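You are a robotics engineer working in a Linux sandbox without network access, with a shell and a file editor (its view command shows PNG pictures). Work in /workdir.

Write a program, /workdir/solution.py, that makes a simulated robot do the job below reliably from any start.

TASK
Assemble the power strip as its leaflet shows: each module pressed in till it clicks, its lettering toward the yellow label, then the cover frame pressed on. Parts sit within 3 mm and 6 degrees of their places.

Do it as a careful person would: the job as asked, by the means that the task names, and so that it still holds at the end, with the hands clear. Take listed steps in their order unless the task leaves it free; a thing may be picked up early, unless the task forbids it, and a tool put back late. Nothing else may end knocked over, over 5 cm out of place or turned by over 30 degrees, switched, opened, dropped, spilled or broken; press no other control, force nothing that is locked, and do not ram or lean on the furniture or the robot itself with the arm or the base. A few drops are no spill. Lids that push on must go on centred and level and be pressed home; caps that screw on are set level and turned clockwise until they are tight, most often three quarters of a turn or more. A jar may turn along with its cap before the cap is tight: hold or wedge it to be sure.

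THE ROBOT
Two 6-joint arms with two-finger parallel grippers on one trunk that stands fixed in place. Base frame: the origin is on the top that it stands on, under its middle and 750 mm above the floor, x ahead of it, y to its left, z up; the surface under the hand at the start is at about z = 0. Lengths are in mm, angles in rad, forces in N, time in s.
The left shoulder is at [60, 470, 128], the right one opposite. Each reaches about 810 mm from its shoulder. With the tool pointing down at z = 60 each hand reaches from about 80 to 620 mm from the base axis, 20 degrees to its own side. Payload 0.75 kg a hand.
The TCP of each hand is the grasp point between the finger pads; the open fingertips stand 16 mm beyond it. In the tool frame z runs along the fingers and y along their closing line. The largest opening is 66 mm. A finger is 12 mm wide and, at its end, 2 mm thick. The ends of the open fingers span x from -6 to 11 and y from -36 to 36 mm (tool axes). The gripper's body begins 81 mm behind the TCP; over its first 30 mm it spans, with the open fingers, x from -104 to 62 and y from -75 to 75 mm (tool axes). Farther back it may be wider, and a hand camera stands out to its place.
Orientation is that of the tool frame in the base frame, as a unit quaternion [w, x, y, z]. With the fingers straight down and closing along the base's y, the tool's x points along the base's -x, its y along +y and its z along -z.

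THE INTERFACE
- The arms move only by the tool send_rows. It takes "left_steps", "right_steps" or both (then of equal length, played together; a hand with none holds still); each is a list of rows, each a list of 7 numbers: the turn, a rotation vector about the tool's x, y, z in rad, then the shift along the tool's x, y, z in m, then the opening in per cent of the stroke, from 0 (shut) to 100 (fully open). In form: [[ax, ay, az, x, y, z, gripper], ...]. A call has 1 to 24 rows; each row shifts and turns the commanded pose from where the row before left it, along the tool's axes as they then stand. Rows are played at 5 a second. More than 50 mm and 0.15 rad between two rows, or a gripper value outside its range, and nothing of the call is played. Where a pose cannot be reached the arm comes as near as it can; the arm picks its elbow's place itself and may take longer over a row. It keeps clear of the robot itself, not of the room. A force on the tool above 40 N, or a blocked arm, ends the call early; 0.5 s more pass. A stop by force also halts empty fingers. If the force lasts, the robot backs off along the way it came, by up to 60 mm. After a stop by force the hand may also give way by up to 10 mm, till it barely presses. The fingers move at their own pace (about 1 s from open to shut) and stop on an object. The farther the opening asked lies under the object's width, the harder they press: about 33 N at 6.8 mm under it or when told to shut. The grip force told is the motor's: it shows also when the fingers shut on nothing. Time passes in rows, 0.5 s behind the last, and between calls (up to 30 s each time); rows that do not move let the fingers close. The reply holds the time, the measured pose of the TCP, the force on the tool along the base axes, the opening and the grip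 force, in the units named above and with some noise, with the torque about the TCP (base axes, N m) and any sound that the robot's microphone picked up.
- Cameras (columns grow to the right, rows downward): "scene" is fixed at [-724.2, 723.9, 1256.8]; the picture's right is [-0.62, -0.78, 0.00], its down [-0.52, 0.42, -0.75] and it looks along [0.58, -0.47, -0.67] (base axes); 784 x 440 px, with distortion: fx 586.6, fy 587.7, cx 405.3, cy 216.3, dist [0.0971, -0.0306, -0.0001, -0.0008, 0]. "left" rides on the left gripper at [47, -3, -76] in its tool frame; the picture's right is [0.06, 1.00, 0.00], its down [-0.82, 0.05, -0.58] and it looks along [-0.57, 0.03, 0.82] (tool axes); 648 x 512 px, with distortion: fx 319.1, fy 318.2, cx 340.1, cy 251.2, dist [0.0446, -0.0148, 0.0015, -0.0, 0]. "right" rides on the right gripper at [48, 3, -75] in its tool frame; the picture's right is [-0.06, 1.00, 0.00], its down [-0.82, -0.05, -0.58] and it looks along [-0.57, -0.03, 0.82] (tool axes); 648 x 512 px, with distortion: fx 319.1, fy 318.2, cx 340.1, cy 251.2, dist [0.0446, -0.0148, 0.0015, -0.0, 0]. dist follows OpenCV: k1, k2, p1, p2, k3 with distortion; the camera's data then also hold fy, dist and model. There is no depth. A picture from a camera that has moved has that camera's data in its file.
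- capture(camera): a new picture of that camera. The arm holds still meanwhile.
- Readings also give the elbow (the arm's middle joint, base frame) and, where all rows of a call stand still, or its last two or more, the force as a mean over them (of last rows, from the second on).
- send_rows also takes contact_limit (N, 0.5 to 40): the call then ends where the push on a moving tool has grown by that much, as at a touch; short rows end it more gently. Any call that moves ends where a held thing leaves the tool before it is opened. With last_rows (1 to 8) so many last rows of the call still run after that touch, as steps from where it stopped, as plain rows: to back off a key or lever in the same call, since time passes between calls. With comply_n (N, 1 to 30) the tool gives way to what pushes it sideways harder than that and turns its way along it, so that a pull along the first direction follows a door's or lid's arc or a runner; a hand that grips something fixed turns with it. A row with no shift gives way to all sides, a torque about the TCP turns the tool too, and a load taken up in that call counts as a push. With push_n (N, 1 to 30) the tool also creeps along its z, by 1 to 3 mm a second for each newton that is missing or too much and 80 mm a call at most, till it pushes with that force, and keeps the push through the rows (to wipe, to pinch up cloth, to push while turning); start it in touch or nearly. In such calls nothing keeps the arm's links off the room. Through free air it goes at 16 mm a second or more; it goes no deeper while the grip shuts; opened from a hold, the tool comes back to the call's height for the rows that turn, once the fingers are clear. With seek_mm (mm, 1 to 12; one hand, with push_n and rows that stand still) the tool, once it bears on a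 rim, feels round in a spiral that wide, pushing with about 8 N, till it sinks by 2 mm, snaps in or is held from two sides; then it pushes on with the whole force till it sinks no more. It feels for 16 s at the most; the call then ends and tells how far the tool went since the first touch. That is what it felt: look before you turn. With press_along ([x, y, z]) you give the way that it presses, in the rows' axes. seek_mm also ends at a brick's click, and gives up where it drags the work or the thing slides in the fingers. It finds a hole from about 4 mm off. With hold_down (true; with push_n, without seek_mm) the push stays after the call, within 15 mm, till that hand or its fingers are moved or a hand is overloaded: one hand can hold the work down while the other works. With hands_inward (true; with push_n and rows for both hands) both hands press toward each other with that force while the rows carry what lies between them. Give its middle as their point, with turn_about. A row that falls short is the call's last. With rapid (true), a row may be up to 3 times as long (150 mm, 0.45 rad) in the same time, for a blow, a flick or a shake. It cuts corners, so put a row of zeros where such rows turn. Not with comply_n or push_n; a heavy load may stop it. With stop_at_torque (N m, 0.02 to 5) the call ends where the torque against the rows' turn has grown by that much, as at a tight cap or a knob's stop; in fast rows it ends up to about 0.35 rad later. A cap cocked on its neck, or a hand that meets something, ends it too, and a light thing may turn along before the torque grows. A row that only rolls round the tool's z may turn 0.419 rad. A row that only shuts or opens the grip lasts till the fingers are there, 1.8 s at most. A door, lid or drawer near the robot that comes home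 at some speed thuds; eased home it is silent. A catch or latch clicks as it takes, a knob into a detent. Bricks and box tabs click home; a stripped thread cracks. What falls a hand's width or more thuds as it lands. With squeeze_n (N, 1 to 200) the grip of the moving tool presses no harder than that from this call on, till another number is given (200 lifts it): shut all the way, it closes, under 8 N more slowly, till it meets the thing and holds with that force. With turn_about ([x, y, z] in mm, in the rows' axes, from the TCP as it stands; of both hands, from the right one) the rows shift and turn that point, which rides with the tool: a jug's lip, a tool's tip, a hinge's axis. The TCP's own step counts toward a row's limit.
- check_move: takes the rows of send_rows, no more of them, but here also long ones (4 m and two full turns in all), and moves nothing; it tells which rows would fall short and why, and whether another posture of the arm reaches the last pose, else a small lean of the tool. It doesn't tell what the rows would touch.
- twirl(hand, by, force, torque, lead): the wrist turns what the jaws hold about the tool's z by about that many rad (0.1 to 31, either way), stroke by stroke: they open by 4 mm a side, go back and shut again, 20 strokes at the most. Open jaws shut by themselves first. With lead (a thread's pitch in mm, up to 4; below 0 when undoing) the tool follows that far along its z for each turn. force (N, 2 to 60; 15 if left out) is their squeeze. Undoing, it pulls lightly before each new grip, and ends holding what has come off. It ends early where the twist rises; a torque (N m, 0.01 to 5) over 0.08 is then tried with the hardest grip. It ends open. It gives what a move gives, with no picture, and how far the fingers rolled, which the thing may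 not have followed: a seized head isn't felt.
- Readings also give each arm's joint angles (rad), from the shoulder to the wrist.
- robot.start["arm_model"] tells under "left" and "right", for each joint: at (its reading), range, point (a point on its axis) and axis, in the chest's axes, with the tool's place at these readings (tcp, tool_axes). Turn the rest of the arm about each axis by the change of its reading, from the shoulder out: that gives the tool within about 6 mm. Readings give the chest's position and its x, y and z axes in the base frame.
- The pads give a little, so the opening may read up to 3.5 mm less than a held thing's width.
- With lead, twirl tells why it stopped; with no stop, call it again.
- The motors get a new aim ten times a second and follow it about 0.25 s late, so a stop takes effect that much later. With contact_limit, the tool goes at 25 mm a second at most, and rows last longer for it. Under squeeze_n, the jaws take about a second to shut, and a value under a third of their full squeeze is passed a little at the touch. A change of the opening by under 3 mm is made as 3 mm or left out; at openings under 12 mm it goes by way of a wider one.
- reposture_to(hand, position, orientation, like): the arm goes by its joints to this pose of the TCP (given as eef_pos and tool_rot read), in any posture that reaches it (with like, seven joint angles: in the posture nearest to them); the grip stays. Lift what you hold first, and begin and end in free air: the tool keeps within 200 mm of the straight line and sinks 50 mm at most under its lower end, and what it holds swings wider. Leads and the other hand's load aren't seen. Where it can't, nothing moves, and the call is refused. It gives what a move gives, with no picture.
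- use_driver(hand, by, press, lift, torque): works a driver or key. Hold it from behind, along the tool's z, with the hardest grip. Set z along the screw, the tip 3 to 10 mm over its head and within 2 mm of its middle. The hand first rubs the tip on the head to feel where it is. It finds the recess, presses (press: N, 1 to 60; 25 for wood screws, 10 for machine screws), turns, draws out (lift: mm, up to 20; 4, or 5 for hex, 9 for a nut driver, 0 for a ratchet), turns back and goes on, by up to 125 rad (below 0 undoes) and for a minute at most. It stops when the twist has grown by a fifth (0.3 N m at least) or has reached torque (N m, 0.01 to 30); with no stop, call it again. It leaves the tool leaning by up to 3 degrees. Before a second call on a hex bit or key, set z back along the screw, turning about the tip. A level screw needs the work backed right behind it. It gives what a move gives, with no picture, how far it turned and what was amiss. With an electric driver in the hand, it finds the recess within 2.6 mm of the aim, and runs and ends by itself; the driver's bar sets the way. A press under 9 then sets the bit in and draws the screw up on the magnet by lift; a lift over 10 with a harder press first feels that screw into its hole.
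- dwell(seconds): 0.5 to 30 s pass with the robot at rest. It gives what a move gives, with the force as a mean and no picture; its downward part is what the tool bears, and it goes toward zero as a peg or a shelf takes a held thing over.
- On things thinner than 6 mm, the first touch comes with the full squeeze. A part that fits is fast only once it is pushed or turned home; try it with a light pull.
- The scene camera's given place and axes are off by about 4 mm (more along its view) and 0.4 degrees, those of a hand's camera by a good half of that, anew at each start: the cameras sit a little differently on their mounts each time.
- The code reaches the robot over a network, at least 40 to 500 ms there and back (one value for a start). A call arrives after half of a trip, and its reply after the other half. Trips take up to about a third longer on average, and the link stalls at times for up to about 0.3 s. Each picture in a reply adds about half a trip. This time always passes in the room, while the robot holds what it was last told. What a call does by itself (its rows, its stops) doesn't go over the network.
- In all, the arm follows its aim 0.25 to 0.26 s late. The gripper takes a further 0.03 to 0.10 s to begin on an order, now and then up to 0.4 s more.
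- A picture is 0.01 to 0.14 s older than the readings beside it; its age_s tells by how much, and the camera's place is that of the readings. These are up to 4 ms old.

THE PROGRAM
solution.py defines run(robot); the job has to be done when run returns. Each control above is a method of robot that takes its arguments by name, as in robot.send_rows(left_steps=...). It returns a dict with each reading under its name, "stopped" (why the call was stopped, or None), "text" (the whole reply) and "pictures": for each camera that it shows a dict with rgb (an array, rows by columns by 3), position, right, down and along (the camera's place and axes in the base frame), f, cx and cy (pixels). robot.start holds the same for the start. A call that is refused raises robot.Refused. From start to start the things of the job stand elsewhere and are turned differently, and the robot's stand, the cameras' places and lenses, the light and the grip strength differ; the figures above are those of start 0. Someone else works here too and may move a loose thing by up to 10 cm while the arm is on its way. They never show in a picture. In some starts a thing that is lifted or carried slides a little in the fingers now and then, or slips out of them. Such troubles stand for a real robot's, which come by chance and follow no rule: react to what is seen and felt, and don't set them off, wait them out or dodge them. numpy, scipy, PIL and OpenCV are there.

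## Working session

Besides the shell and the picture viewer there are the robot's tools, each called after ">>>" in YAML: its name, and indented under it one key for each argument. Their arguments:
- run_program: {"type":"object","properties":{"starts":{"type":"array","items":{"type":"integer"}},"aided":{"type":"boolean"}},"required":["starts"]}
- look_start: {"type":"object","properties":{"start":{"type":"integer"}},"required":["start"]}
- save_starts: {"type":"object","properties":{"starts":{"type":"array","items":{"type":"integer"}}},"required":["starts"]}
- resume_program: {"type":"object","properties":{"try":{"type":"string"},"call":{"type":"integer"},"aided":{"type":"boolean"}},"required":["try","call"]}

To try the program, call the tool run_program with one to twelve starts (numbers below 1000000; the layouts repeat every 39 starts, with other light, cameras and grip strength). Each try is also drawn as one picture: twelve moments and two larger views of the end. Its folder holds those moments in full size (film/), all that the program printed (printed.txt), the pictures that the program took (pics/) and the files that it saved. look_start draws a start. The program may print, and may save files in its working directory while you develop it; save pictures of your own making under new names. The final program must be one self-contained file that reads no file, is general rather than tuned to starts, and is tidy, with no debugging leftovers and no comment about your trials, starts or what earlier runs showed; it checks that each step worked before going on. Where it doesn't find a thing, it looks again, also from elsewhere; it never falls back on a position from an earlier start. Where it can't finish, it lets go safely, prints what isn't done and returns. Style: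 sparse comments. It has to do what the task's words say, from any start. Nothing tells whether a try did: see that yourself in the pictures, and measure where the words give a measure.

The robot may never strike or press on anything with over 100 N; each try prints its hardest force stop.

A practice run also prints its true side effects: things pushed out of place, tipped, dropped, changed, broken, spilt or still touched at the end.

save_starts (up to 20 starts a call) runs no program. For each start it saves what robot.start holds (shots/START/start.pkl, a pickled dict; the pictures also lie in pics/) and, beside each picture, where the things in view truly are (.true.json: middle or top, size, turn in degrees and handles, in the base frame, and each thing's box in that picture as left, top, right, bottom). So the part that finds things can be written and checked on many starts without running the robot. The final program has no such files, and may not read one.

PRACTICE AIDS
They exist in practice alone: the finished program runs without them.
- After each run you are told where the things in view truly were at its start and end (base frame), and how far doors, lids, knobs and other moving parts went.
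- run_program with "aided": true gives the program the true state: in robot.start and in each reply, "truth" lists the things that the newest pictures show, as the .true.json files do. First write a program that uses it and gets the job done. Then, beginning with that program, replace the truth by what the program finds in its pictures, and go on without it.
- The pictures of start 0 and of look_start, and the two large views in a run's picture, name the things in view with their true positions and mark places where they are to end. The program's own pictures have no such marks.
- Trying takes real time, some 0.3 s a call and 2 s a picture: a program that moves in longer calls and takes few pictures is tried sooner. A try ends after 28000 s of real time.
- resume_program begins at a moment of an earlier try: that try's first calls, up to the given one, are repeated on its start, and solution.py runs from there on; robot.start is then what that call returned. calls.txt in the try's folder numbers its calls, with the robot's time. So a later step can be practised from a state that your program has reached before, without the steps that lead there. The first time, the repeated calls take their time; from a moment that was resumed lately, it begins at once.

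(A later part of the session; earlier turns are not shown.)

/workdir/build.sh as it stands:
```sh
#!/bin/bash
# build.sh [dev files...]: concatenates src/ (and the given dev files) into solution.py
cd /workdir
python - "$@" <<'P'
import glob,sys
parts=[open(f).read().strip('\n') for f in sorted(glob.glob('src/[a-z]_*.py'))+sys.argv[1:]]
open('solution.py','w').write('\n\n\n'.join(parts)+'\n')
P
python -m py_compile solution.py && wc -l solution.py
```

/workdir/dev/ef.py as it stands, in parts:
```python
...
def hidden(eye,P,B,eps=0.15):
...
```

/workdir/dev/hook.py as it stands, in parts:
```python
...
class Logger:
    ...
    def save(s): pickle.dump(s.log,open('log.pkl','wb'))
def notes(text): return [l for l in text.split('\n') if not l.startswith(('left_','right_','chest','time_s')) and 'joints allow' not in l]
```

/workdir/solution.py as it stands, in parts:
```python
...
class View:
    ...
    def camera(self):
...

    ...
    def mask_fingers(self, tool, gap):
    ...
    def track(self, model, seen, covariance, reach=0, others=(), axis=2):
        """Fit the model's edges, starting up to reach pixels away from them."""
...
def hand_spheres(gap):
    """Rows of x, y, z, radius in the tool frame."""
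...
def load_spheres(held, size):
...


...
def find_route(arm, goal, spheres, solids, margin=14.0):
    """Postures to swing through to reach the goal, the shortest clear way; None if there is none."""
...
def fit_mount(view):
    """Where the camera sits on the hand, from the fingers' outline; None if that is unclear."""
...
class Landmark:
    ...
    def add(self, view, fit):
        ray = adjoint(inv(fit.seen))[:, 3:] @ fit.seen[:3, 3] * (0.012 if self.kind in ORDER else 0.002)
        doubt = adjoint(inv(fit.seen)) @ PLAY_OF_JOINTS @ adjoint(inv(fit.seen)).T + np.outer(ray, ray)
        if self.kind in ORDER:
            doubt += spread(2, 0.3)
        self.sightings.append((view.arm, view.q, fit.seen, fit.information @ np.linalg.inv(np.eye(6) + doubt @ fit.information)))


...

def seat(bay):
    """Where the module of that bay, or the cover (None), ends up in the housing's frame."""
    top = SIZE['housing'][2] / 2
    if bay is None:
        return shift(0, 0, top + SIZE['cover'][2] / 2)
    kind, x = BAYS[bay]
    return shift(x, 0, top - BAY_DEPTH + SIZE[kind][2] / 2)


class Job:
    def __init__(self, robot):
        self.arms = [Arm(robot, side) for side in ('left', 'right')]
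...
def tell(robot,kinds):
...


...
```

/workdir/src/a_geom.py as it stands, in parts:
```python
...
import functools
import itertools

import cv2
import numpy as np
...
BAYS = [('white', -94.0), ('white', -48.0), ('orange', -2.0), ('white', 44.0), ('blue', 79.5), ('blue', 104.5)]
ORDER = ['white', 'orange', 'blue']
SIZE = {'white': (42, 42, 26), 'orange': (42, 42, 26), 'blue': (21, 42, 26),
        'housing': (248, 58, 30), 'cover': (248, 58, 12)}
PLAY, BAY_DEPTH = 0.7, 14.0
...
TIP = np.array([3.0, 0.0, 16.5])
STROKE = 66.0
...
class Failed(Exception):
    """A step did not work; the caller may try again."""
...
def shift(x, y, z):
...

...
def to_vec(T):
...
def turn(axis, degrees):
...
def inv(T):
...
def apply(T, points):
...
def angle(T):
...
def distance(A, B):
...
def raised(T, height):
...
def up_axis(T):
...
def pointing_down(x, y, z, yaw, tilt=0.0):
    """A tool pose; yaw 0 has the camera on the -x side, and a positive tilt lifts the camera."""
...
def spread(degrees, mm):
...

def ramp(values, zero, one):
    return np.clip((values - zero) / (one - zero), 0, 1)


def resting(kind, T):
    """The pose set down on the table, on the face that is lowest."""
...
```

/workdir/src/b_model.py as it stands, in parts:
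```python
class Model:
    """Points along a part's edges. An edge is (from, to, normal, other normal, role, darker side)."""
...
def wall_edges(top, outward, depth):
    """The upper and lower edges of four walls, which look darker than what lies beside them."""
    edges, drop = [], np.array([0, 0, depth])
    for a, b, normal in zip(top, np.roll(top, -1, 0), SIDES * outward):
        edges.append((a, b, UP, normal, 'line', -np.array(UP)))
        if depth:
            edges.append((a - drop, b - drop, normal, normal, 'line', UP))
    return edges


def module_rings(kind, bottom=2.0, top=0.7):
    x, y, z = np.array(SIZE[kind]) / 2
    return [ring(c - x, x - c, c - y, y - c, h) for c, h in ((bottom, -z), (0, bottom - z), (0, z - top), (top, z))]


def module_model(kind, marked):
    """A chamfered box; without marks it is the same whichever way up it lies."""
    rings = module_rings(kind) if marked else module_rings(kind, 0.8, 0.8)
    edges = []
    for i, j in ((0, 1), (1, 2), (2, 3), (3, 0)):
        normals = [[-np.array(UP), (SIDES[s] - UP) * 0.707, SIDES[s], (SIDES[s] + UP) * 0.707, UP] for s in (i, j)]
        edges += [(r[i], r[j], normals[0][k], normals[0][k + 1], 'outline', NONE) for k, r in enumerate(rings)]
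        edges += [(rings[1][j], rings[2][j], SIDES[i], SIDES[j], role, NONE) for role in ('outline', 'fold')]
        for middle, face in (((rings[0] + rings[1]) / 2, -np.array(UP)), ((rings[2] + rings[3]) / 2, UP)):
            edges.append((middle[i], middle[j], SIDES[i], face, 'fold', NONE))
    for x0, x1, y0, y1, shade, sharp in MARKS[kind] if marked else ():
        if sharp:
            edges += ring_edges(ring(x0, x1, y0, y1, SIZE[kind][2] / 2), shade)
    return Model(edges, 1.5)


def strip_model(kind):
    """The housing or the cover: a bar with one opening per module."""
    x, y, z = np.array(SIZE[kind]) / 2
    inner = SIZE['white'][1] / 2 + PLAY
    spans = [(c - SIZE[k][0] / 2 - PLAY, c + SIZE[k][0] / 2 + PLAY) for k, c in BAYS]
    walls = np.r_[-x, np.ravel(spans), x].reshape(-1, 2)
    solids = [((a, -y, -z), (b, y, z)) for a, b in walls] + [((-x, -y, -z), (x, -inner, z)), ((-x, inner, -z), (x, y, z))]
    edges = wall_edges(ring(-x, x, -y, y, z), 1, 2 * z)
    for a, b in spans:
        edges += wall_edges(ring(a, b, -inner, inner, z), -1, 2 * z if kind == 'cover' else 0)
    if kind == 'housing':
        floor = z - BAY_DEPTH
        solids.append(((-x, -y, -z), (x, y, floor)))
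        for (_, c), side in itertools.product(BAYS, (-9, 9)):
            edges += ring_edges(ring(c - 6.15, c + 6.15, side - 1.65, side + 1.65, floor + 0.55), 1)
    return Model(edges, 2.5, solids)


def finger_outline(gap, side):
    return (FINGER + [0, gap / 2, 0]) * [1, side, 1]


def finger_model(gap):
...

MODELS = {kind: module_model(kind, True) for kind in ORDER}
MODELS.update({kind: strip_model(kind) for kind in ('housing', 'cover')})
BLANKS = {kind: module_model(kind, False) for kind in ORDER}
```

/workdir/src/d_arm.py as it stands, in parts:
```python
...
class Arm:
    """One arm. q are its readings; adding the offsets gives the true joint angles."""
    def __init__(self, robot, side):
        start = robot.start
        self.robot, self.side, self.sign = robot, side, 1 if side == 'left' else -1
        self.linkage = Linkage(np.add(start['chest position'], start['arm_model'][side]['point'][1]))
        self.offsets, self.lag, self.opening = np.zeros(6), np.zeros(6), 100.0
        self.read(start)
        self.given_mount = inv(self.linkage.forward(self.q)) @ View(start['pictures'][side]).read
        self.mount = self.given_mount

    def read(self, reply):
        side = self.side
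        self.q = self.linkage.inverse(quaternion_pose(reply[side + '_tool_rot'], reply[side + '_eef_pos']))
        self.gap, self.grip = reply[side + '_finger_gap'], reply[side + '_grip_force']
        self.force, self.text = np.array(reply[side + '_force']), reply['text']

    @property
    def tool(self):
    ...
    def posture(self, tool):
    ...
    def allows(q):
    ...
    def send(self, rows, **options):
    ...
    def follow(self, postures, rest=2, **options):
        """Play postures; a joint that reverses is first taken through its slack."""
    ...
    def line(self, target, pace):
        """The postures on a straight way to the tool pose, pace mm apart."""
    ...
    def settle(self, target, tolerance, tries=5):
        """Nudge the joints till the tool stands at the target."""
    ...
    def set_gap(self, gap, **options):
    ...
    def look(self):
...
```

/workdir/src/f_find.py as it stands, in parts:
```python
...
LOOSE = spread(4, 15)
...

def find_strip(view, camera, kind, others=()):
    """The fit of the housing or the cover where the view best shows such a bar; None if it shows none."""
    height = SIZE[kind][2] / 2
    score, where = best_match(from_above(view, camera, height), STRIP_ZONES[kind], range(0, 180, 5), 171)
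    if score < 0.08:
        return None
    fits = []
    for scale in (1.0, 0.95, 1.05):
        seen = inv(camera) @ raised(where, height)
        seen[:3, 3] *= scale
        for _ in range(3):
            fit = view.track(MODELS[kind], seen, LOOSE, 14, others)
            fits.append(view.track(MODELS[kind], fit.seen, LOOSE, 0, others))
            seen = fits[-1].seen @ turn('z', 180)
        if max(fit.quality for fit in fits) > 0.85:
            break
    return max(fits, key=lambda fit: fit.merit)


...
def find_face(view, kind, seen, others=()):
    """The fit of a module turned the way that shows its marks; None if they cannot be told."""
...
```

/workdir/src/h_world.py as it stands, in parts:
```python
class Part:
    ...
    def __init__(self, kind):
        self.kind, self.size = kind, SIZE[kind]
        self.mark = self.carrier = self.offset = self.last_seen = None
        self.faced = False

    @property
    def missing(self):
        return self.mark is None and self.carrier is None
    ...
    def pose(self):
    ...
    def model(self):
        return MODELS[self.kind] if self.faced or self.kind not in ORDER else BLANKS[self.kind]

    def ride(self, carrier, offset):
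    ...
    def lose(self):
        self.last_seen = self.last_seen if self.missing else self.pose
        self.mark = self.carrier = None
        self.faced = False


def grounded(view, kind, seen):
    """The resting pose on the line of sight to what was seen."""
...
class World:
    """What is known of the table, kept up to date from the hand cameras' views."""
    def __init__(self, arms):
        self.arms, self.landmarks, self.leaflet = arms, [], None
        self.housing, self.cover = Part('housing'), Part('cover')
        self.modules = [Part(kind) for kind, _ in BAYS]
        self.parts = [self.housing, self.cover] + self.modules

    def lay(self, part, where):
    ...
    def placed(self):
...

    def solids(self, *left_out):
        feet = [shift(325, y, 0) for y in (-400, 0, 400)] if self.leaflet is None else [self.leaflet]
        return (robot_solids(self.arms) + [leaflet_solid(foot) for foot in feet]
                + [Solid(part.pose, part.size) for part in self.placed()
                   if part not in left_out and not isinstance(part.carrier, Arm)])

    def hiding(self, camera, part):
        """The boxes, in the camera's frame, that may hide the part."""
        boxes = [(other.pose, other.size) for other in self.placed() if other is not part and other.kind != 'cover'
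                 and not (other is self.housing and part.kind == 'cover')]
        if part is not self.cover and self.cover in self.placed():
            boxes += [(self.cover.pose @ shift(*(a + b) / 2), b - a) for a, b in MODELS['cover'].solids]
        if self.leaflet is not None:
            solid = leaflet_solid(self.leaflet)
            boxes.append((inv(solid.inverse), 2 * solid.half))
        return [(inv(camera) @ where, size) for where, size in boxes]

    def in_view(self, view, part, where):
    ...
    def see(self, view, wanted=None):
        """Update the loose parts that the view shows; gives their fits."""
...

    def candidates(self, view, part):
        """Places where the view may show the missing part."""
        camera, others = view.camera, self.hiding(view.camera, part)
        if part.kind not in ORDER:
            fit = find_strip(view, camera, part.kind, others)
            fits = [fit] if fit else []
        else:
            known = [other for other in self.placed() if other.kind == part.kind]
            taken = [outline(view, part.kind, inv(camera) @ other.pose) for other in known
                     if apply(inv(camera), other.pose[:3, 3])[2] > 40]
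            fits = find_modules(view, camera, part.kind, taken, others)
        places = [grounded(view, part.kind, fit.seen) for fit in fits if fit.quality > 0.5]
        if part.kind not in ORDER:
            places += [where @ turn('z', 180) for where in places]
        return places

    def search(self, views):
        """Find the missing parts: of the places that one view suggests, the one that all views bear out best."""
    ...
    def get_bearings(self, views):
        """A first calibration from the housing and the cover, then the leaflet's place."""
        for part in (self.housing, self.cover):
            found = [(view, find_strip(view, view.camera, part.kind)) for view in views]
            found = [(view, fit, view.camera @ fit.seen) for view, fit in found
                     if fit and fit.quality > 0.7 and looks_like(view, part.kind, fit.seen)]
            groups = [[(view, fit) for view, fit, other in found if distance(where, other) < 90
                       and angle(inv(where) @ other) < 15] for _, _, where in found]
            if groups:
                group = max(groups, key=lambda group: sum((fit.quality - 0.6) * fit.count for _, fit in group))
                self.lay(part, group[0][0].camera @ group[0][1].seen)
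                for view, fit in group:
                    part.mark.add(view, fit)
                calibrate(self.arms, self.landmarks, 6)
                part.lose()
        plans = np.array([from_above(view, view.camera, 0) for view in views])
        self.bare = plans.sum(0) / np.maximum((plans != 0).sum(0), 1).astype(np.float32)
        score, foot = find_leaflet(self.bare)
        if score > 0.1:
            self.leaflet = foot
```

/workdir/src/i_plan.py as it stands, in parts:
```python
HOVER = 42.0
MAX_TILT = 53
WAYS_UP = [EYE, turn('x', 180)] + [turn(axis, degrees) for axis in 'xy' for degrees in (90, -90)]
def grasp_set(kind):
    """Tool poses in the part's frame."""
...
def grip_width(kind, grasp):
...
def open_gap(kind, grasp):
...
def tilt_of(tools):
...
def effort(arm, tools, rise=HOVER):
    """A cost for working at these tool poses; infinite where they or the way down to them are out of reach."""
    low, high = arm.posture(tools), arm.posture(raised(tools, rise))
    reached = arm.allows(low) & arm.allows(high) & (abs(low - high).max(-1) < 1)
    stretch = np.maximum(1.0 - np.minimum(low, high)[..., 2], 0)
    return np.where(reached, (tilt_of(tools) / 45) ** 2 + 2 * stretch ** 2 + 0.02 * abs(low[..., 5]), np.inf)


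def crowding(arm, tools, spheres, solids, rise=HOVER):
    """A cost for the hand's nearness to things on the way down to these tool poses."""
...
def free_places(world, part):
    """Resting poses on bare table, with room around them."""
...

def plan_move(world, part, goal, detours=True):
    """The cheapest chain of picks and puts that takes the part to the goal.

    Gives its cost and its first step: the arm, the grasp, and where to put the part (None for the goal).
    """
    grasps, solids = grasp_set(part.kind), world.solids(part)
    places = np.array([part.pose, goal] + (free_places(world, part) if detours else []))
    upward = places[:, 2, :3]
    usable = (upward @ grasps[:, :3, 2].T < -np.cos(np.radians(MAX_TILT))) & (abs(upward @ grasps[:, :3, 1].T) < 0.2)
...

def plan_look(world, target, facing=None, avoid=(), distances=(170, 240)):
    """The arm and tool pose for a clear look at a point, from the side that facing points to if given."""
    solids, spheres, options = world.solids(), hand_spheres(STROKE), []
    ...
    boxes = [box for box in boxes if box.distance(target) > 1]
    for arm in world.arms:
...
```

```bash
cd /workdir && python3 - <<'E'
import re
def sub(f,a,b,c=1):
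    s=open(f).read(); assert a in s,(f,a); open(f,'w').write(s.replace(a,b,c))
# ---- models: the housing's model grows with what is seated in it
f='src/b_model.py'
sub(f,'def module_model(kind, marked):','def module_edges(kind, marked):')
sub(f,'''shade)
    return Model(edges, 1.5)


def strip_model(kind):
    """The housing or the cover: a bar with one opening per module."""
''','''shade)
    return edges


@functools.cache
def strip_model(kind, filled=()):
    """The housing or the cover: a bar with one opening per module. filled: the bays that hold theirs."""
''')
sub(f,'''floor + 0.55), 1)
    return Model(edges, 2.5, solids)
''','''floor + 0.55), 1)
    for bay in filled:
        module, centre = BAYS[bay][0], seat(bay)[:3, 3]
        half = np.array(SIZE[module]) / 2 - 0.3
        solids.append((centre - half, centre + half))
        edges += [(centre + a, centre + b, *rest) for a, b, *rest in module_edges(module, True) if min(a[2], b[2]) > 0]
    return Model(edges, 2.5, solids)
''')
sub(f,'''MODELS = {kind: module_model(kind, True) for kind in ORDER}
MODELS.update({kind: strip_model(kind) for kind in ('housing', 'cover')})
BLANKS = {kind: module_model(kind, False) for kind in ORDER}
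''','''MODELS = {kind: Model(module_edges(kind, True), 1.5) for kind in ORDER}
BLANKS = {kind: Model(module_edges(kind, False), 1.5) for kind in ORDER}
''')
f='src/a_geom.py'
sub(f,'''** 2)



def ramp''','''** 2)


def ramp''')
open(f,'a').write('''

def seat(bay):
    """Where the module of that bay, or the cover (None), ends up in the housing's frame."""
    top = SIZE['housing'][2] / 2
    if bay is None:
        return shift(0, 0, top + SIZE['cover'][2] / 2)
    kind, x = BAYS[bay]
    return shift(x, 0, top - BAY_DEPTH + SIZE[kind][2] / 2)

''')
f='src/f_find.py'
sub(f,'def find_strip(view, camera, kind, others=()):','def find_strip(view, camera, kind, model, others=()):')
sub(f,'''view.track(MODELS[kind], seen, LOOSE, 14, others)
            fits.append(view.track(MODELS[kind], fit.seen''','''view.track(model, seen, LOOSE, 14, others)
            fits.append(view.track(model, fit.seen''')
f='src/h_world.py'
sub(f,'''        self.faced = False

    @property
    def missing''','''        self.faced, self.filled = False, ()

    @property
    def missing''')
sub(f,'''        return MODELS[self.kind] if self.faced or self.kind not in ORDER else BLANKS[self.kind]''','''        if self.kind in ORDER:
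            return (MODELS if self.faced else BLANKS)[self.kind]
        return strip_model(self.kind, self.filled)''')
sub(f,'''        self.last_seen = self.last_seen if self.missing else self.pose
''','''        self.last_seen = self.last_seen if self.missing else resting(self.kind, self.pose)
''')
sub(f,'''        boxes = [(other.pose, other.size) for other in self.placed() if other is not part and other.kind != 'cover'
                 and not (other is self.housing and part.kind == 'cover')]
        if part is not self.cover and self.cover in self.placed():
            boxes += [(self.cover.pose @ shift(*(a + b) / 2), b - a) for a, b in MODELS['cover'].solids]
''','''        boxes = []
        for other in self.placed():
            if other is part or (part is self.housing and other in self.seated):
                continue
            if other.kind in ORDER:
                boxes.append((other.pose, other.size))
            else:
                boxes += [(other.pose @ shift(*(a + b) / 2), b - a) for a, b in strip_model(other.kind).solids]
''')
sub(f,'''        self.parts = [self.housing, self.cover] + self.modules
''','''        self.parts, self.seated = [self.housing, self.cover] + self.modules, []
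''')
sub(f,'fit = find_strip(view, camera, part.kind, others)','fit = find_strip(view, camera, part.kind, part.model, others)')
sub(f,'find_strip(view, view.camera, part.kind))','find_strip(view, view.camera, part.kind, part.model))')
f='src/d_arm.py'
sub(f,'''np.zeros(6), np.zeros(6), 100.0
''','''np.zeros(6), np.zeros(6), 100.0
        self.clicks, self.trouble = 0, []
''')
sub(f,'''reply[side + '_force']), reply['text']
''','''reply[side + '_force']), reply['text']
        self.clicks += len(re.findall('snap|click', ''.join(re.findall('heard:.*', reply['text']))))
''')
sub('src/a_geom.py','import itertools\n','import itertools\nimport re\n')
f='src/i_plan.py'
sub(f,'''    return np.where(reached, (tilt_of(tools) / 45) ** 2 + 2 * stretch ** 2 + 0.02 * abs(low[..., 5]), np.inf)
''','''    cost = (tilt_of(tools) / 45) ** 2 + 2 * stretch ** 2 + 0.02 * abs(low[..., 5])
    for q in arm.trouble:
        cost += 1.5 * np.exp(-((low - q) ** 2).sum(-1) / 0.1)
    return np.where(reached, cost, np.inf)
''')
s=open(f).read()
a=s.index('def plan_move'); b=s.index('def plan_look')
s=s[:a]+'''def plan_move(world, part, goal, detours=False):
    """The cheapest chain of picks and puts that takes the part to the goal.

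    Gives its cost and its first step: the arm, the grasp, and where to put the part (None for the goal).
    """
    grasps, solids, held = grasp_set(part.kind), world.solids(part), part.carrier in world.arms
    if held:
        grasps = np.concatenate([[inv(part.offset)], grasps])
    places = np.array([part.pose, goal] + (free_places(world, part) if detours else []))
    upward = places[:, 2, :3]
    usable = (tilt_of(pose_stack(places, grasps)) < MAX_TILT + 6 * held) & (abs(upward @ grasps[:, :3, 1].T) < 0.35)
    usable[1] &= abs(grasps[:, 1, 1]) > 0.9
    p, g = np.nonzero(usable)
    cost = np.full((len(places), 2, len(grasps)), np.inf)
    for a, arm in enumerate(world.arms):
        cost[p, a, g] = effort(arm, places[p] @ grasps[g])
    cost[1] *= 2.5
    cost[2:] += np.where(places[2:, 2, 3] > 15, 1.0, 0)[:, None, None]
    # The camera should look along the housing, and see the part's face.
    ahead = goal @ grasps @ shift(-70, 0, 0)
    cost[1] += abs(apply(inv(world.housing.pose), ahead[:, :3, 3])[:, 0]) / 400
    cost[1] += (grasps @ world.arms[0].mount)[:, 2, 3] < 55
    cost += abs(grasps[:, 0, 3] + grasps[:, 0, :3] @ TIP) / 60 * (part.kind == 'cover')
    if held:
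        cost[0] = np.inf
        cost[0, world.arms.index(part.carrier), 0] = 0
        cost[1, :, 0] += 0 if part.faced else np.inf
    gaps = np.array([open_gap(part.kind, grasp) for grasp in grasps])
    checked, best = {0} if held else set(), (np.inf, None)
    while True:
        togo = np.where(np.arange(len(places)) == 1, 0, np.inf)
        for _ in range(4):
            holding = (cost + togo[:, None, None]).min(0)
            togo = np.minimum(togo, (cost + holding).min((1, 2)) + 2)
        if not np.isfinite(togo[0]):
            break
        chain, steps = [0], []
        while chain[-1] != 1 and len(chain) < 6:
            a, g = np.unravel_index((cost[chain[-1]] + holding).argmin(), holding.shape)
            chain.append(int((cost[:, a, g] + togo).argmin()))
            steps.append((world.arms[a], grasps[g], None if chain[-1] == 1 else places[chain[-1]]))
        if checked.issuperset(chain):
            best = togo[0], steps[0]
            break
        for p in set(chain) - checked:
            checked.add(p)
            for (a, arm), gap in itertools.product(enumerate(world.arms), set(gaps)):
                g = np.flatnonzero(np.isfinite(cost[p, a]) & (gaps == gap))
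                if len(g):
                    cost[p, a, g] += crowding(arm, places[p] @ grasps[g], hand_spheres(gap), solids)
    return best if detours or best[0] < 5 else plan_move(world, part, goal, True)


def plan_press(world, spot, gap):
    """The arm and tool pose for pressing on a spot of the housing's, the fingers across it if they are open."""
    solids, options = world.solids(world.housing, *world.fitted()), []
    tools = np.array([spot @ pointing_down(0, 0, 0, yaw, tilt) @ shift(*-TIP)
                      for yaw in range(0, 360, 180 if gap else 15) for tilt in (0, -12, 12, -25, 25)])
    for arm in world.arms:
        cost = 3 * effort(arm, tools) + 0.1 * abs(arm.posture(tools) - arm.q).sum(1)
        reached = np.isfinite(cost)
        if reached.any():
            cost[reached] += crowding(arm, tools[reached], hand_spheres(gap), solids)
        options.append((cost.min(), arm, tools[cost.argmin()]))
    cost, arm, tool = min(options, key=lambda option: option[0])
    if not np.isfinite(cost):
        raise Failed('no hand can press there')
    return arm, tool


'''+s[b:]
s=s.replace("(tilt_of(pose_stack(places, grasps)) < MAX_TILT + 6 * held) & (abs(upward @ grasps[:, :3, 1].T) < 0.35)","(upward @ grasps[:, :3, 2].T < -np.cos(np.radians(MAX_TILT))) & (abs(upward @ grasps[:, :3, 1].T) < 0.35)")
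s=s.replace("MAX_TILT = 53","MAX_TILT = 57")
open(f,'w').write(s)
sub('src/h_world.py','''    def solids(self''','''    def fitted(self):
        return [part for part in self.parts if part.carrier is self.housing]

    def solids(self''')
E
cat > src/j_job.py <<'E'

# Poses for a look round: x, y toward the arm's own side, z, yaw, tilt. The last is where an arm waits.
SURVEY = [(220, 160, 270, 75, 20), (140, 80, 270, 0, 20), (260, 280, 270, -90, 20),
          (340, 240, 270, -165, 20), (180, 360, 270, 0, 20)]


class Hands:
    """The moves that the job is made of."""

    def __init__(self, robot):
        self.arms = [Arm(robot, side) for side in ('left', 'right')]
        self.world = World(self.arms)
        self.busy = set(self.arms)

    def load(self, arm):
        return next((part for part in self.world.parts if part.carrier is arm), None)

    def move(self, arm, postures, **options):
        stopped = arm.follow(postures, **options)
        if stopped:
            raise Failed(f'the {arm.side} arm stopped: {stopped}')

    def go(self, arm, target, pace, tolerance=None):
        self.move(arm, arm.line(target, pace))
        if tolerance:
            arm.settle(target, tolerance)

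    def rise(self, arm, height):
        """Go straight up, as far as the arm can."""
        postures = arm.line(raised(arm.tool, height), 15)
        reached = np.cumprod(arm.allows(postures)).astype(bool)
        if reached.any():
            self.move(arm, postures[reached])

    def swing_to(self, arm, target):
        spheres, part = hand_spheres(arm.gap), self.load(arm)
        if part:
            spheres = np.vstack([spheres, load_spheres(part.offset, part.size)])
        route = find_route(arm, arm.posture(target), spheres, self.world.solids())
        if route is None:
            arm.trouble.append(arm.posture(target))
            raise Failed(f'the {arm.side} arm has no clear way')
        for q in route:
            self.move(arm, arm.swing(q))

    def survey_pose(self, arm, k):
        x, y, z, yaw, tilt = SURVEY[k]
        return pointing_down(x, y * arm.sign, z, yaw * arm.sign, tilt)

    def park(self, arm):
        if arm in self.busy:
            self.swing_to(arm, self.survey_pose(arm, -1))
            self.busy.remove(arm)

    def travel(self, arm, target):
        self.park(self.arms[1 - self.arms.index(arm)])
        self.busy.add(arm)
        self.swing_to(arm, target)

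    def look_round(self):
        views = []
        for arm in self.arms:
            if not self.load(arm):
                arm.set_gap(STROKE)
                for k in range(len(SURVEY)):
                    self.travel(arm, self.survey_pose(arm, k))
                    views.append(arm.look())
                self.busy.remove(arm)
        return views

    def look_at(self, point, earlier, facing=None, distances=(170, 240)):
        arm, tool = plan_look(self.world, point, facing, [view.camera[:3, 3] for view in earlier], distances)
        arm.set_gap(STROKE)
        self.travel(arm, tool)
        return arm.look()

    def begin(self):
        for arm in self.arms:
            self.go(arm, shift(min(300 - arm.tool[0, 3], 0), 0, 0) @ arm.tool, 40)
            self.park(arm)
        views = self.look_round()
        for arm in self.arms:
            mounts = (fit_mount(view) for view in views if view.arm is arm)
            arm.mount = next((mount for mount in mounts if mount is not None), arm.mount)
        for view in views:
            view.mask_fingers(inv(view.arm.mount), view.gap)
        self.world.get_bearings(views)
        self.world.search(views)

    def find(self, part):
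        """Look for a missing part: near where it was, then all over the table."""
        views = []
        while part.missing and part.last_seen is not None and len(views) < 3:
            views.append(self.look_at(part.last_seen[:3, 3], views, distances=(260, 320)))
            self.world.review(views)
        if part.missing:
            self.world.review(self.look_round())
        if part.missing:
            raise Failed(f'the {part.kind} part is not to be found')

    def inspect(self, part):
        """Look closely at a module till it is clear which way round it lies, or which side is hidden."""
        views = []
        while not part.faced and len(views) < 3:
            where = part.pose
            if views and where[:3, 2] @ views[-1].camera[:3, 2] < 0:
                where = where @ turn('x', 180)
            facing = None if up_axis(where) == 2 else where[:3, 2]
            views.append(self.look_at(where[:3, 3], views, facing))
            if part not in self.world.see(views[-1], part):
                part.lose()
                self.world.search(views)
                if part.missing:
                    raise Failed(f'the {part.kind} module is not where it was')
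        if not part.faced:
            where = part.pose
            slants = [where[:3, 2] @ (view.camera - where)[:3, 3] / distance(view.camera, where) for view in views]
            self.world.lay(part, where @ turn('x', 180 * (max(slants) > -min(slants))))

    def sight(self, view, part):
        """Where the view shows the part to be."""
        fit = self.world.see(view, part).get(part)
        if not fit:
            part.lose()
            raise Failed(f'the {part.kind} part is not where it was')
        return grounded(view, part.kind, fit.seen) if part.kind in ORDER and part.mark else view.camera @ fit.seen

    def pick(self, arm, part, grasp):
        planned = part.pose
        arm.set_gap(open_gap(part.kind, grasp))
        self.travel(arm, raised(planned @ grasp, HOVER))
        where = self.sight(arm.look(), part)
        if distance(where, planned) > 12 or angle(inv(where) @ planned) > 12:
            raise Failed(f'the {part.kind} part has moved')
        self.go(arm, raised(where @ grasp, 20), 12, 1.5)
        where = self.sight(arm.look(), part)
        self.go(arm, where @ grasp, 8, 1.2)
        arm.set_gap(0)
        if abs(arm.gap + 1.5 - grip_width(part.kind, grasp)) > 3:
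            arm.trouble.append(arm.q)
            arm.set_gap(open_gap(part.kind, grasp))
            raise Failed(f'the fingers missed the {part.kind} part')
        part.ride(arm, inv(arm.tool) @ where)
        self.rise(arm, HOVER + 8)
        if not self.check_hold(arm.look(), part):
            part.faced = False

    def check_hold(self, view, part):
        """See how the part sits in the fingers; False if the picture doesn't tell."""
        arm, fits = view.arm, []
        for slide, swing in itertools.product((0, 6), (0, -12, 12)):
            seen = inv(arm.mount) @ shift(*TIP + [0, 0, slide]) @ turn('y', swing) @ shift(*-TIP) @ part.offset
            others = self.world.hiding(view.camera, part)
            fit = view.track(part.model, seen, spread(5, 5), 16, others)
            fits.append(view.track(part.model, fit.seen, spread(5, 5), 0, others))
            if fits[-1].quality > 0.7:
                break
        fit = max(fits, key=lambda fit: fit.merit)
        if fit.quality < 0.5:
            return False
        if part.kind in ORDER:
            faced = find_face(view, part.kind, fit.seen)
            if faced:
                fit, part.faced = faced, True
        part.offset = arm.mount @ fit.seen
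        return True

    def release(self, arm, part):
        arm.set_gap(min(grip_width(part.kind, inv(part.offset)) + 14, STROKE))

    def put(self, arm, part, place):
        self.travel(arm, raised(place @ inv(part.offset), HOVER))
        self.check_hold(arm.look(), part)
        self.go(arm, raised(place @ inv(part.offset), 12), 15)
        self.go(arm, place @ inv(part.offset), 5)
        arm.settle(place @ inv(part.offset), 1.2, 2)
        self.release(arm, part)
        self.world.lay(part, part.pose)
        self.rise(arm, HOVER + 8)

    def insert(self, arm, part, bay):
        housing, place = self.world.housing, seat(bay)
        self.travel(arm, raised(housing.pose @ place @ inv(part.offset), HOVER + 6))
        for height in (18, 17):
            view = arm.look()
            if not self.check_hold(view, part):
                part.faced = False
                raise Failed(f'the {part.kind} part has slipped')
            home = self.sight(view, housing) @ place
            self.go(arm, home @ shift(0, 0, height) @ inv(part.offset), 10, 0.7)
        self.go(arm, home @ shift(0, 0, 7 if part.kind != 'cover' else 2) @ inv(part.offset), 3)
        view = arm.look()
        self.check_hold(view, part)
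        self.release(arm, part)
        part.ride(housing, place @ shift(0, 0, 9 if part.kind != 'cover' else 4))
        self.rise(arm, 30)
        arm.look()

    def press(self, part, spot, gap):
        arm, tool = plan_press(self.world, self.world.housing.pose @ spot, gap)
        arm.set_gap(gap)
        self.travel(arm, raised(tool, 35))
        self.go(arm, raised(tool, 12), 10, 1.2)
        clicks = arm.clicks
        arm.send([np.zeros(6)] * 12, push_n=30, press_along=[float(v) for v in -arm.tool[2, :3]])
        height = (arm.tool - tool)[2, 3]
        self.rise(arm, 50)
        return arm.clicks > clicks, height


class Job(Hands):
    def fetch(self, kind, goal):
        """Pick up the loose part of that kind that is easiest to bring to the goal."""
        parts = [part for part in self.world.parts if part.kind == kind and part not in self.world.seated]
        for part in parts:
            if part.missing:
                self.find(part)
            if kind in ORDER and not part.faced:
                self.inspect(part)
        _, step, part = min(((*plan_move(self.world, part, goal), part) for part in parts), key=lambda plan: plan[0])
        if step is None:
            raise Failed(f'no hand can take the {kind} part')
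        self.pick(step[0], part, step[1])
        return part

    def advance(self, bay):
        """Take the part for that bay one step further; True once it is home."""
        world, kind = self.world, 'cover' if bay is None else BAYS[bay][0]
        if world.housing.missing:
            self.find(world.housing)
        goal = raised(world.housing.pose @ seat(bay), 6)
        part = next((part for part in map(self.load, self.arms) if part), None) or self.fetch(kind, goal)
        if kind == 'cover':
            part.faced = True
        step = plan_move(world, part, goal)[1]
        if step is None:
            raise Failed(f'there is no place for the {kind} part')
        if step[2] is not None:
            self.put(part.carrier, part, step[2])
            return False
        self.insert(part.carrier, part, bay)
        top = seat(bay) @ shift(0, 0, part.size[2] / 2)
        if bay is None:
            for x in (0, -95, 95):
                self.press(part, top @ shift(x, 0, 0), 49)
        else:
            self.press(part, top, 0)
            world.housing.filled += (bay,)
        part.ride(world.housing, seat(bay))
        world.seated.append(part)
        return True

    def recover(self, trouble):
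        for arm in self.busy:
            part = self.load(arm)
            if part:
                arm.set_gap(0)
                if arm.gap < 12:
                    part.lose()
            if arm.tool[2, 3] < 90:
                self.rise(arm, 100 - arm.tool[2, 3])

    def install(self, bay):
        for _ in range(8):
            try:
                if self.advance(bay):
                    return
            except Failed as trouble:
                self.recover(trouble)
        raise Failed('too many tries')

    def assemble(self):
        self.begin()
        for bay in sorted(range(len(BAYS)), key=lambda bay: ORDER.index(BAYS[bay][0])) + [None]:
            self.install(bay)
        for arm in self.arms:
            self.park(arm)
E
python3 - <<'E'
def sub(f,a,b,c=1):
    s=open(f).read(); assert a in s,(f,a); open(f,'w').write(s.replace(a,b,c))
sub('/workdir/src/h_world.py','''    def candidates(self''','''    def review(self, views):
        """Give up the loose parts that the views should show and don't, then search for all that are missing."""
        shown = set().union(*(self.see(view) for view in views))
        for part in self.parts:
            if part.mark and part not in shown and sum(self.in_view(view, part, part.pose) for view in views) > 1:
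                part.lose()
        self.search(views)

    def candidates(self''')
E
cat > dev/trace.py <<'E'
OUT=[]
ROBOT=[None]
def say(*a): OUT.append(' '.join(str(x) for x in a))
def dv(T): return (to_vec(T)*[57.3,57.3,57.3,1,1,1]).round(1)
def N(): return '#%d'%(len(ROBOT[0].log)-1)
def traced(cls, name, after=None, before=None):
    f=getattr(cls,name)
    def g(self,*a,**k):
        m=before(self,*a,**k) if before else None
        r=f(self,*a,**k)
        if after: after(self,r,*a,**k)
        return r
    setattr(cls,name,g)
def truth(kinds):
    return [(t['name'][:2],*[int(c) for c in t['centre']],int(t['yaw']),t['tilt']) for t in ROBOT[0].truth or [] if t['name'][:2] in kinds and 'yaw' in t]
def near_truth(part,T):
    c=[t for t in truth([{'housing':'st'}.get(part.kind,part.kind[:2])])]
    return min(c,key=lambda t:np.linalg.norm(np.array(t[1:4])-T[:3,3])) if c else None
def _send(a,r,rows,**k):
    n=notes(a.text)
    if n or r or k: say('  ',N(),a.side[0],{x:y for x,y in k.items() if x!='press_along'},r,n,'F',a.force,'z %.1f'%a.tool[2,3])
traced(Arm,'send',_send)
traced(Arm,'settle',lambda a,r,T,*k: r or say('  ',N(),'unsettled',dv(inv(T)@a.tool),'F',a.force))
_ch=Hands.check_hold
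def ch(s,view,part):
    o=part.offset; r=_ch(s,view,part); say('  ',N(),'hold',r,dv(inv(o)@part.offset),'gap',view.gap,'rel',dv(inv(s.world.housing.pose)@part.pose) if not s.world.housing.missing else '',near_truth(part,part.pose)); return r
Hands.check_hold=ch
traced(World,'see',lambda w,r,v,*k: say('  ',N(),'see',' '.join('%s%.2f'%(p.kind[0],f.quality) for p,f in r.items())))
traced(World,'search',lambda w,r,v: say('  ',N(),'search',len(v),'missing',[p.kind for p in w.parts if p.missing]))
traced(Hands,'pick',None,lambda s,a,p,g: say(N(),'PICK',p.kind,a.side,p.pose[:3,3].round(),'tilt',tilt_of(p.pose@g).round(),'faced',p.faced))
traced(Hands,'put',None,lambda s,a,p,T: say(N(),'PUT',p.kind,T[:3,3].round(),'tilt',tilt_of(T@inv(p.offset)).round()))
traced(Hands,'insert',lambda s,r,a,p,b: say('  ',N(),'left at',near_truth(p,p.pose)),lambda s,a,p,b: say(N(),'INSERT',p.kind,b,'tilt',tilt_of(s.world.housing.pose@inv(p.offset)).round()))
traced(Hands,'press',lambda s,r,p,*k,**kk: say(N(),'PRESSED',r))
traced(Hands,'inspect',lambda s,r,p: say(N(),'INSPECTED',p.kind,p.faced))
traced(Hands,'find',None,lambda s,p: say(N(),'FIND',p.kind))
traced(Job,'recover',None,lambda s,t: say(N(),'TROUBLE',t))
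E
cat > dev/ex6.py <<'E'

def run(robot):
    robot=ROBOT[0]=Logger(robot); t=time.time()
    try: Job(robot).assemble()
    except Exception: say(traceback.format_exc()); print(traceback.format_exc()[-300:])
    say('real %.0f cpu %.0f'%(time.time()-t,time.process_time()))
    robot.save(); open('out.txt','w').write('\n'.join(OUT))
E
./build.sh dev/hook.py dev/trace.py dev/ex6.py && python3 -c "exec(open('solution.py').read())"
```

```text
1623 solution.py
```

>>> run_program:
  starts: [4,2,0]
  aided: true

```text
start 4: the program ran to its end; ended at 848 s after 489 calls; force stops 1, the hardest at 44 N; side effects: none; picture: runs/010_start4/film.png
truly, at the start (base frame, mm): strip housing middle [253.0, -29.0, 15.0], turned -81.0 degrees; white socket module middle [119.0, -109.0, 13.0], turned -75.0 degrees; white socket module middle [159.0, -277.0, 13.0], turned -21.0 degrees; orange charger module middle [314.0, -206.0, 13.0], turned 19.0 degrees; white socket module middle [114.0, 0.0, 13.0], turned -60.0 degrees; blue data module middle [376.0, -331.0, 11.0], turned -148.0 degrees; blue data module middle [317.0, 180.0, 11.0], turned 60.0 degrees; cover frame middle [363.0, -14.0, 6.0], turned -88.0 degrees; power strip leaflet middle [529.0, 100.0, 133.0], turned -90.0 degrees
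truly, at the end (base frame, mm): strip housing middle [253.0, -29.0, 15.0], turned -81.0 degrees; white socket module middle [237.0, 63.0, 29.0], turned -81.0 degrees; white socket module middle [245.0, 18.0, 29.0], turned -80.0 degrees; orange charger module middle [252.0, -27.0, 29.0], turned -81.0 degrees; white socket module middle [260.0, -72.0, 34.0], turned -80.0 degrees; blue data module middle [266.0, -108.0, 33.0], turned -81.0 degrees; blue data module middle [270.0, -132.0, 39.0], turned -81.0 degrees; cover frame middle [363.0, -14.0, 6.0], turned -88.0 degrees; tea towel middle [446.0, 465.0, 3.0], its own corners [[320.0, 565.0, 1.0], [319.0, 559.0, 3.0], [327.0, 560.0, 4.0], [330.0, 563.0, 7.0]], 26% lying open
le "solution.py", line 1620, in run
    try: Job(robot).assemble()
         ~~~~~~~~~~~~~~~~~~~^^
  File "solution.py", line 1554, in assemble
    self.install(bay)
    ~~~~~~~~~~~~^^^^^
  File "solution.py", line 1549, in install
    raise Failed('too many tries')
<run_path>.Failed: too many tries

start 2: the program ran to its end; ended at 572 s after 293 calls; force stops 0; side effects: none; picture: runs/010_start2/film.png
truly, at the start (base frame, mm): strip housing middle [108.0, -3.0, 15.0], turned 82.0 degrees; white socket module middle [198.0, -34.0, 13.0], turned 97.0 degrees; white socket module middle [274.0, -119.0, 13.0], turned 146.0 degrees; orange charger module middle [445.0, -364.0, 13.0], turned 29.0 degrees; white socket module middle [198.0, 172.0, 13.0], turned 109.0 degrees; blue data module middle [132.0, -337.0, 11.0], turned -175.0 degrees; blue data module middle [240.0, 104.0, 11.0], turned -106.0 degrees; cover frame middle [377.0, -24.0, 6.0], turned -94.0 degrees; power strip leaflet middle [529.0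, 100.0, 133.0], turned -90.0 degrees; tea towel middle [446.0, 465.0, 3.0], its own corners [[320.0, 565.0, 1.0], [319.0, 559.0, 3.0], [327.0, 560.0, 4.0], [330.0, 563.0, 7.0]], 26% lying open
truly, at the end (base frame, mm): strip housing middle [108.0, -3.0, 15.0], turned 82.0 degrees; white socket module middle [94.0, -96.0, 29.0], turned 82.0 degrees; white socket module middle [101.0, -51.0, 29.0], turned 82.0 degrees; orange charger module middle [107.0, -4.0, 35.0], turned 82.0 degrees; white socket module middle [114.0, 41.0, 29.0], turned 82.0 degrees; blue data module middle [123.0, 100.0, 29.0], turned 82.0 degrees; blue data module middle [119.0, 76.0, 29.0], turned 82.0 degrees; cover frame middle [107.0, -1.0, 48.0], turned 82.0 degrees; tea towel middle [446.0, 465.0, 3.0], its own corners [[320.0, 565.0, 1.0], [319.0, 559.0, 3.0], [327.0, 560.0, 4.0], [330.0, 563.0, 7.0]], 26% lying open; power strip leaflet middle [529.0, 100.0, 133.0], turned -90.0 degrees
le "solution.py", line 1620, in run
    try: Job(robot).assemble()
         ~~~~~~~~~~~~~~~~~~~^^
  File "solution.py", line 1554, in assemble
    self.install(bay)
    ~~~~~~~~~~~~^^^^^
  File "solution.py", line 1549, in install
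    raise Failed('too many tries')
<run_path>.Failed: too many tries

start 0: the program ran to its end; ended at 647 s after 337 calls; force stops 6, the hardest at 46 N; side effects: none; picture: runs/010_start0/film.png
truly, at the start (base frame, mm): strip housing middle [139.0, -113.0, 15.0], turned -5.0 degrees; white socket module middle [237.0, 94.0, 13.0], turned 100.0 degrees; white socket module middle [245.0, -213.0, 13.0], turned -148.0 degrees; orange charger module middle [358.0, -285.0, 13.0], turned -88.0 degrees; white socket module middle [146.0, 132.0, 13.0], turned -102.0 degrees; blue data module middle [432.0, -206.0, 11.0], turned 90.0 degrees; blue data module middle [149.0, -3.0, 11.0], turned 10.0 degrees; cover frame middle [346.0, -51.0, 6.0], turned -99.0 degrees; power strip leaflet middle [529.0, 83.0, 133.0], turned -86.0 degrees
truly, at the end (base frame, mm): strip housing middle [139.0, -113.0, 15.0], turned -4.0 degrees; white socket module middle [92.0, -108.0, 34.0], turned -5.0 degrees; white socket module middle [46.0, -105.0, 35.0], turned -5.0 degrees; orange charger module middle [137.0, -112.0, 34.0], turned -5.0 degrees; white socket module middle [183.0, -116.0, 35.0], turned -5.0 degrees; blue data module middle [219.0, -118.0, 33.0], turned -5.0 degrees; blue data module middle [244.0, -120.0, 33.0], turned -4.0 degrees; cover frame middle [139.0, -116.0, 44.0], turned -5.0 degrees; tea towel middle [446.0, 465.0, 3.0], its own corners [[320.0, 565.0, 1.0], [319.0, 559.0, 3.0], [327.0, 560.0, 4.0], [330.0, 563.0, 7.0]], 26% lying open; power strip leaflet middle [529.0, 83.0, 133.0], turned -86.0 degrees
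le "solution.py", line 1620, in run
    try: Job(robot).assemble()
         ~~~~~~~~~~~~~~~~~~~^^
  File "solution.py", line 1554, in assemble
    self.install(bay)
    ~~~~~~~~~~~~^^^^^
  File "solution.py", line 1549, in install
    raise Failed('too many tries')
<run_path>.Failed: too many tries
```

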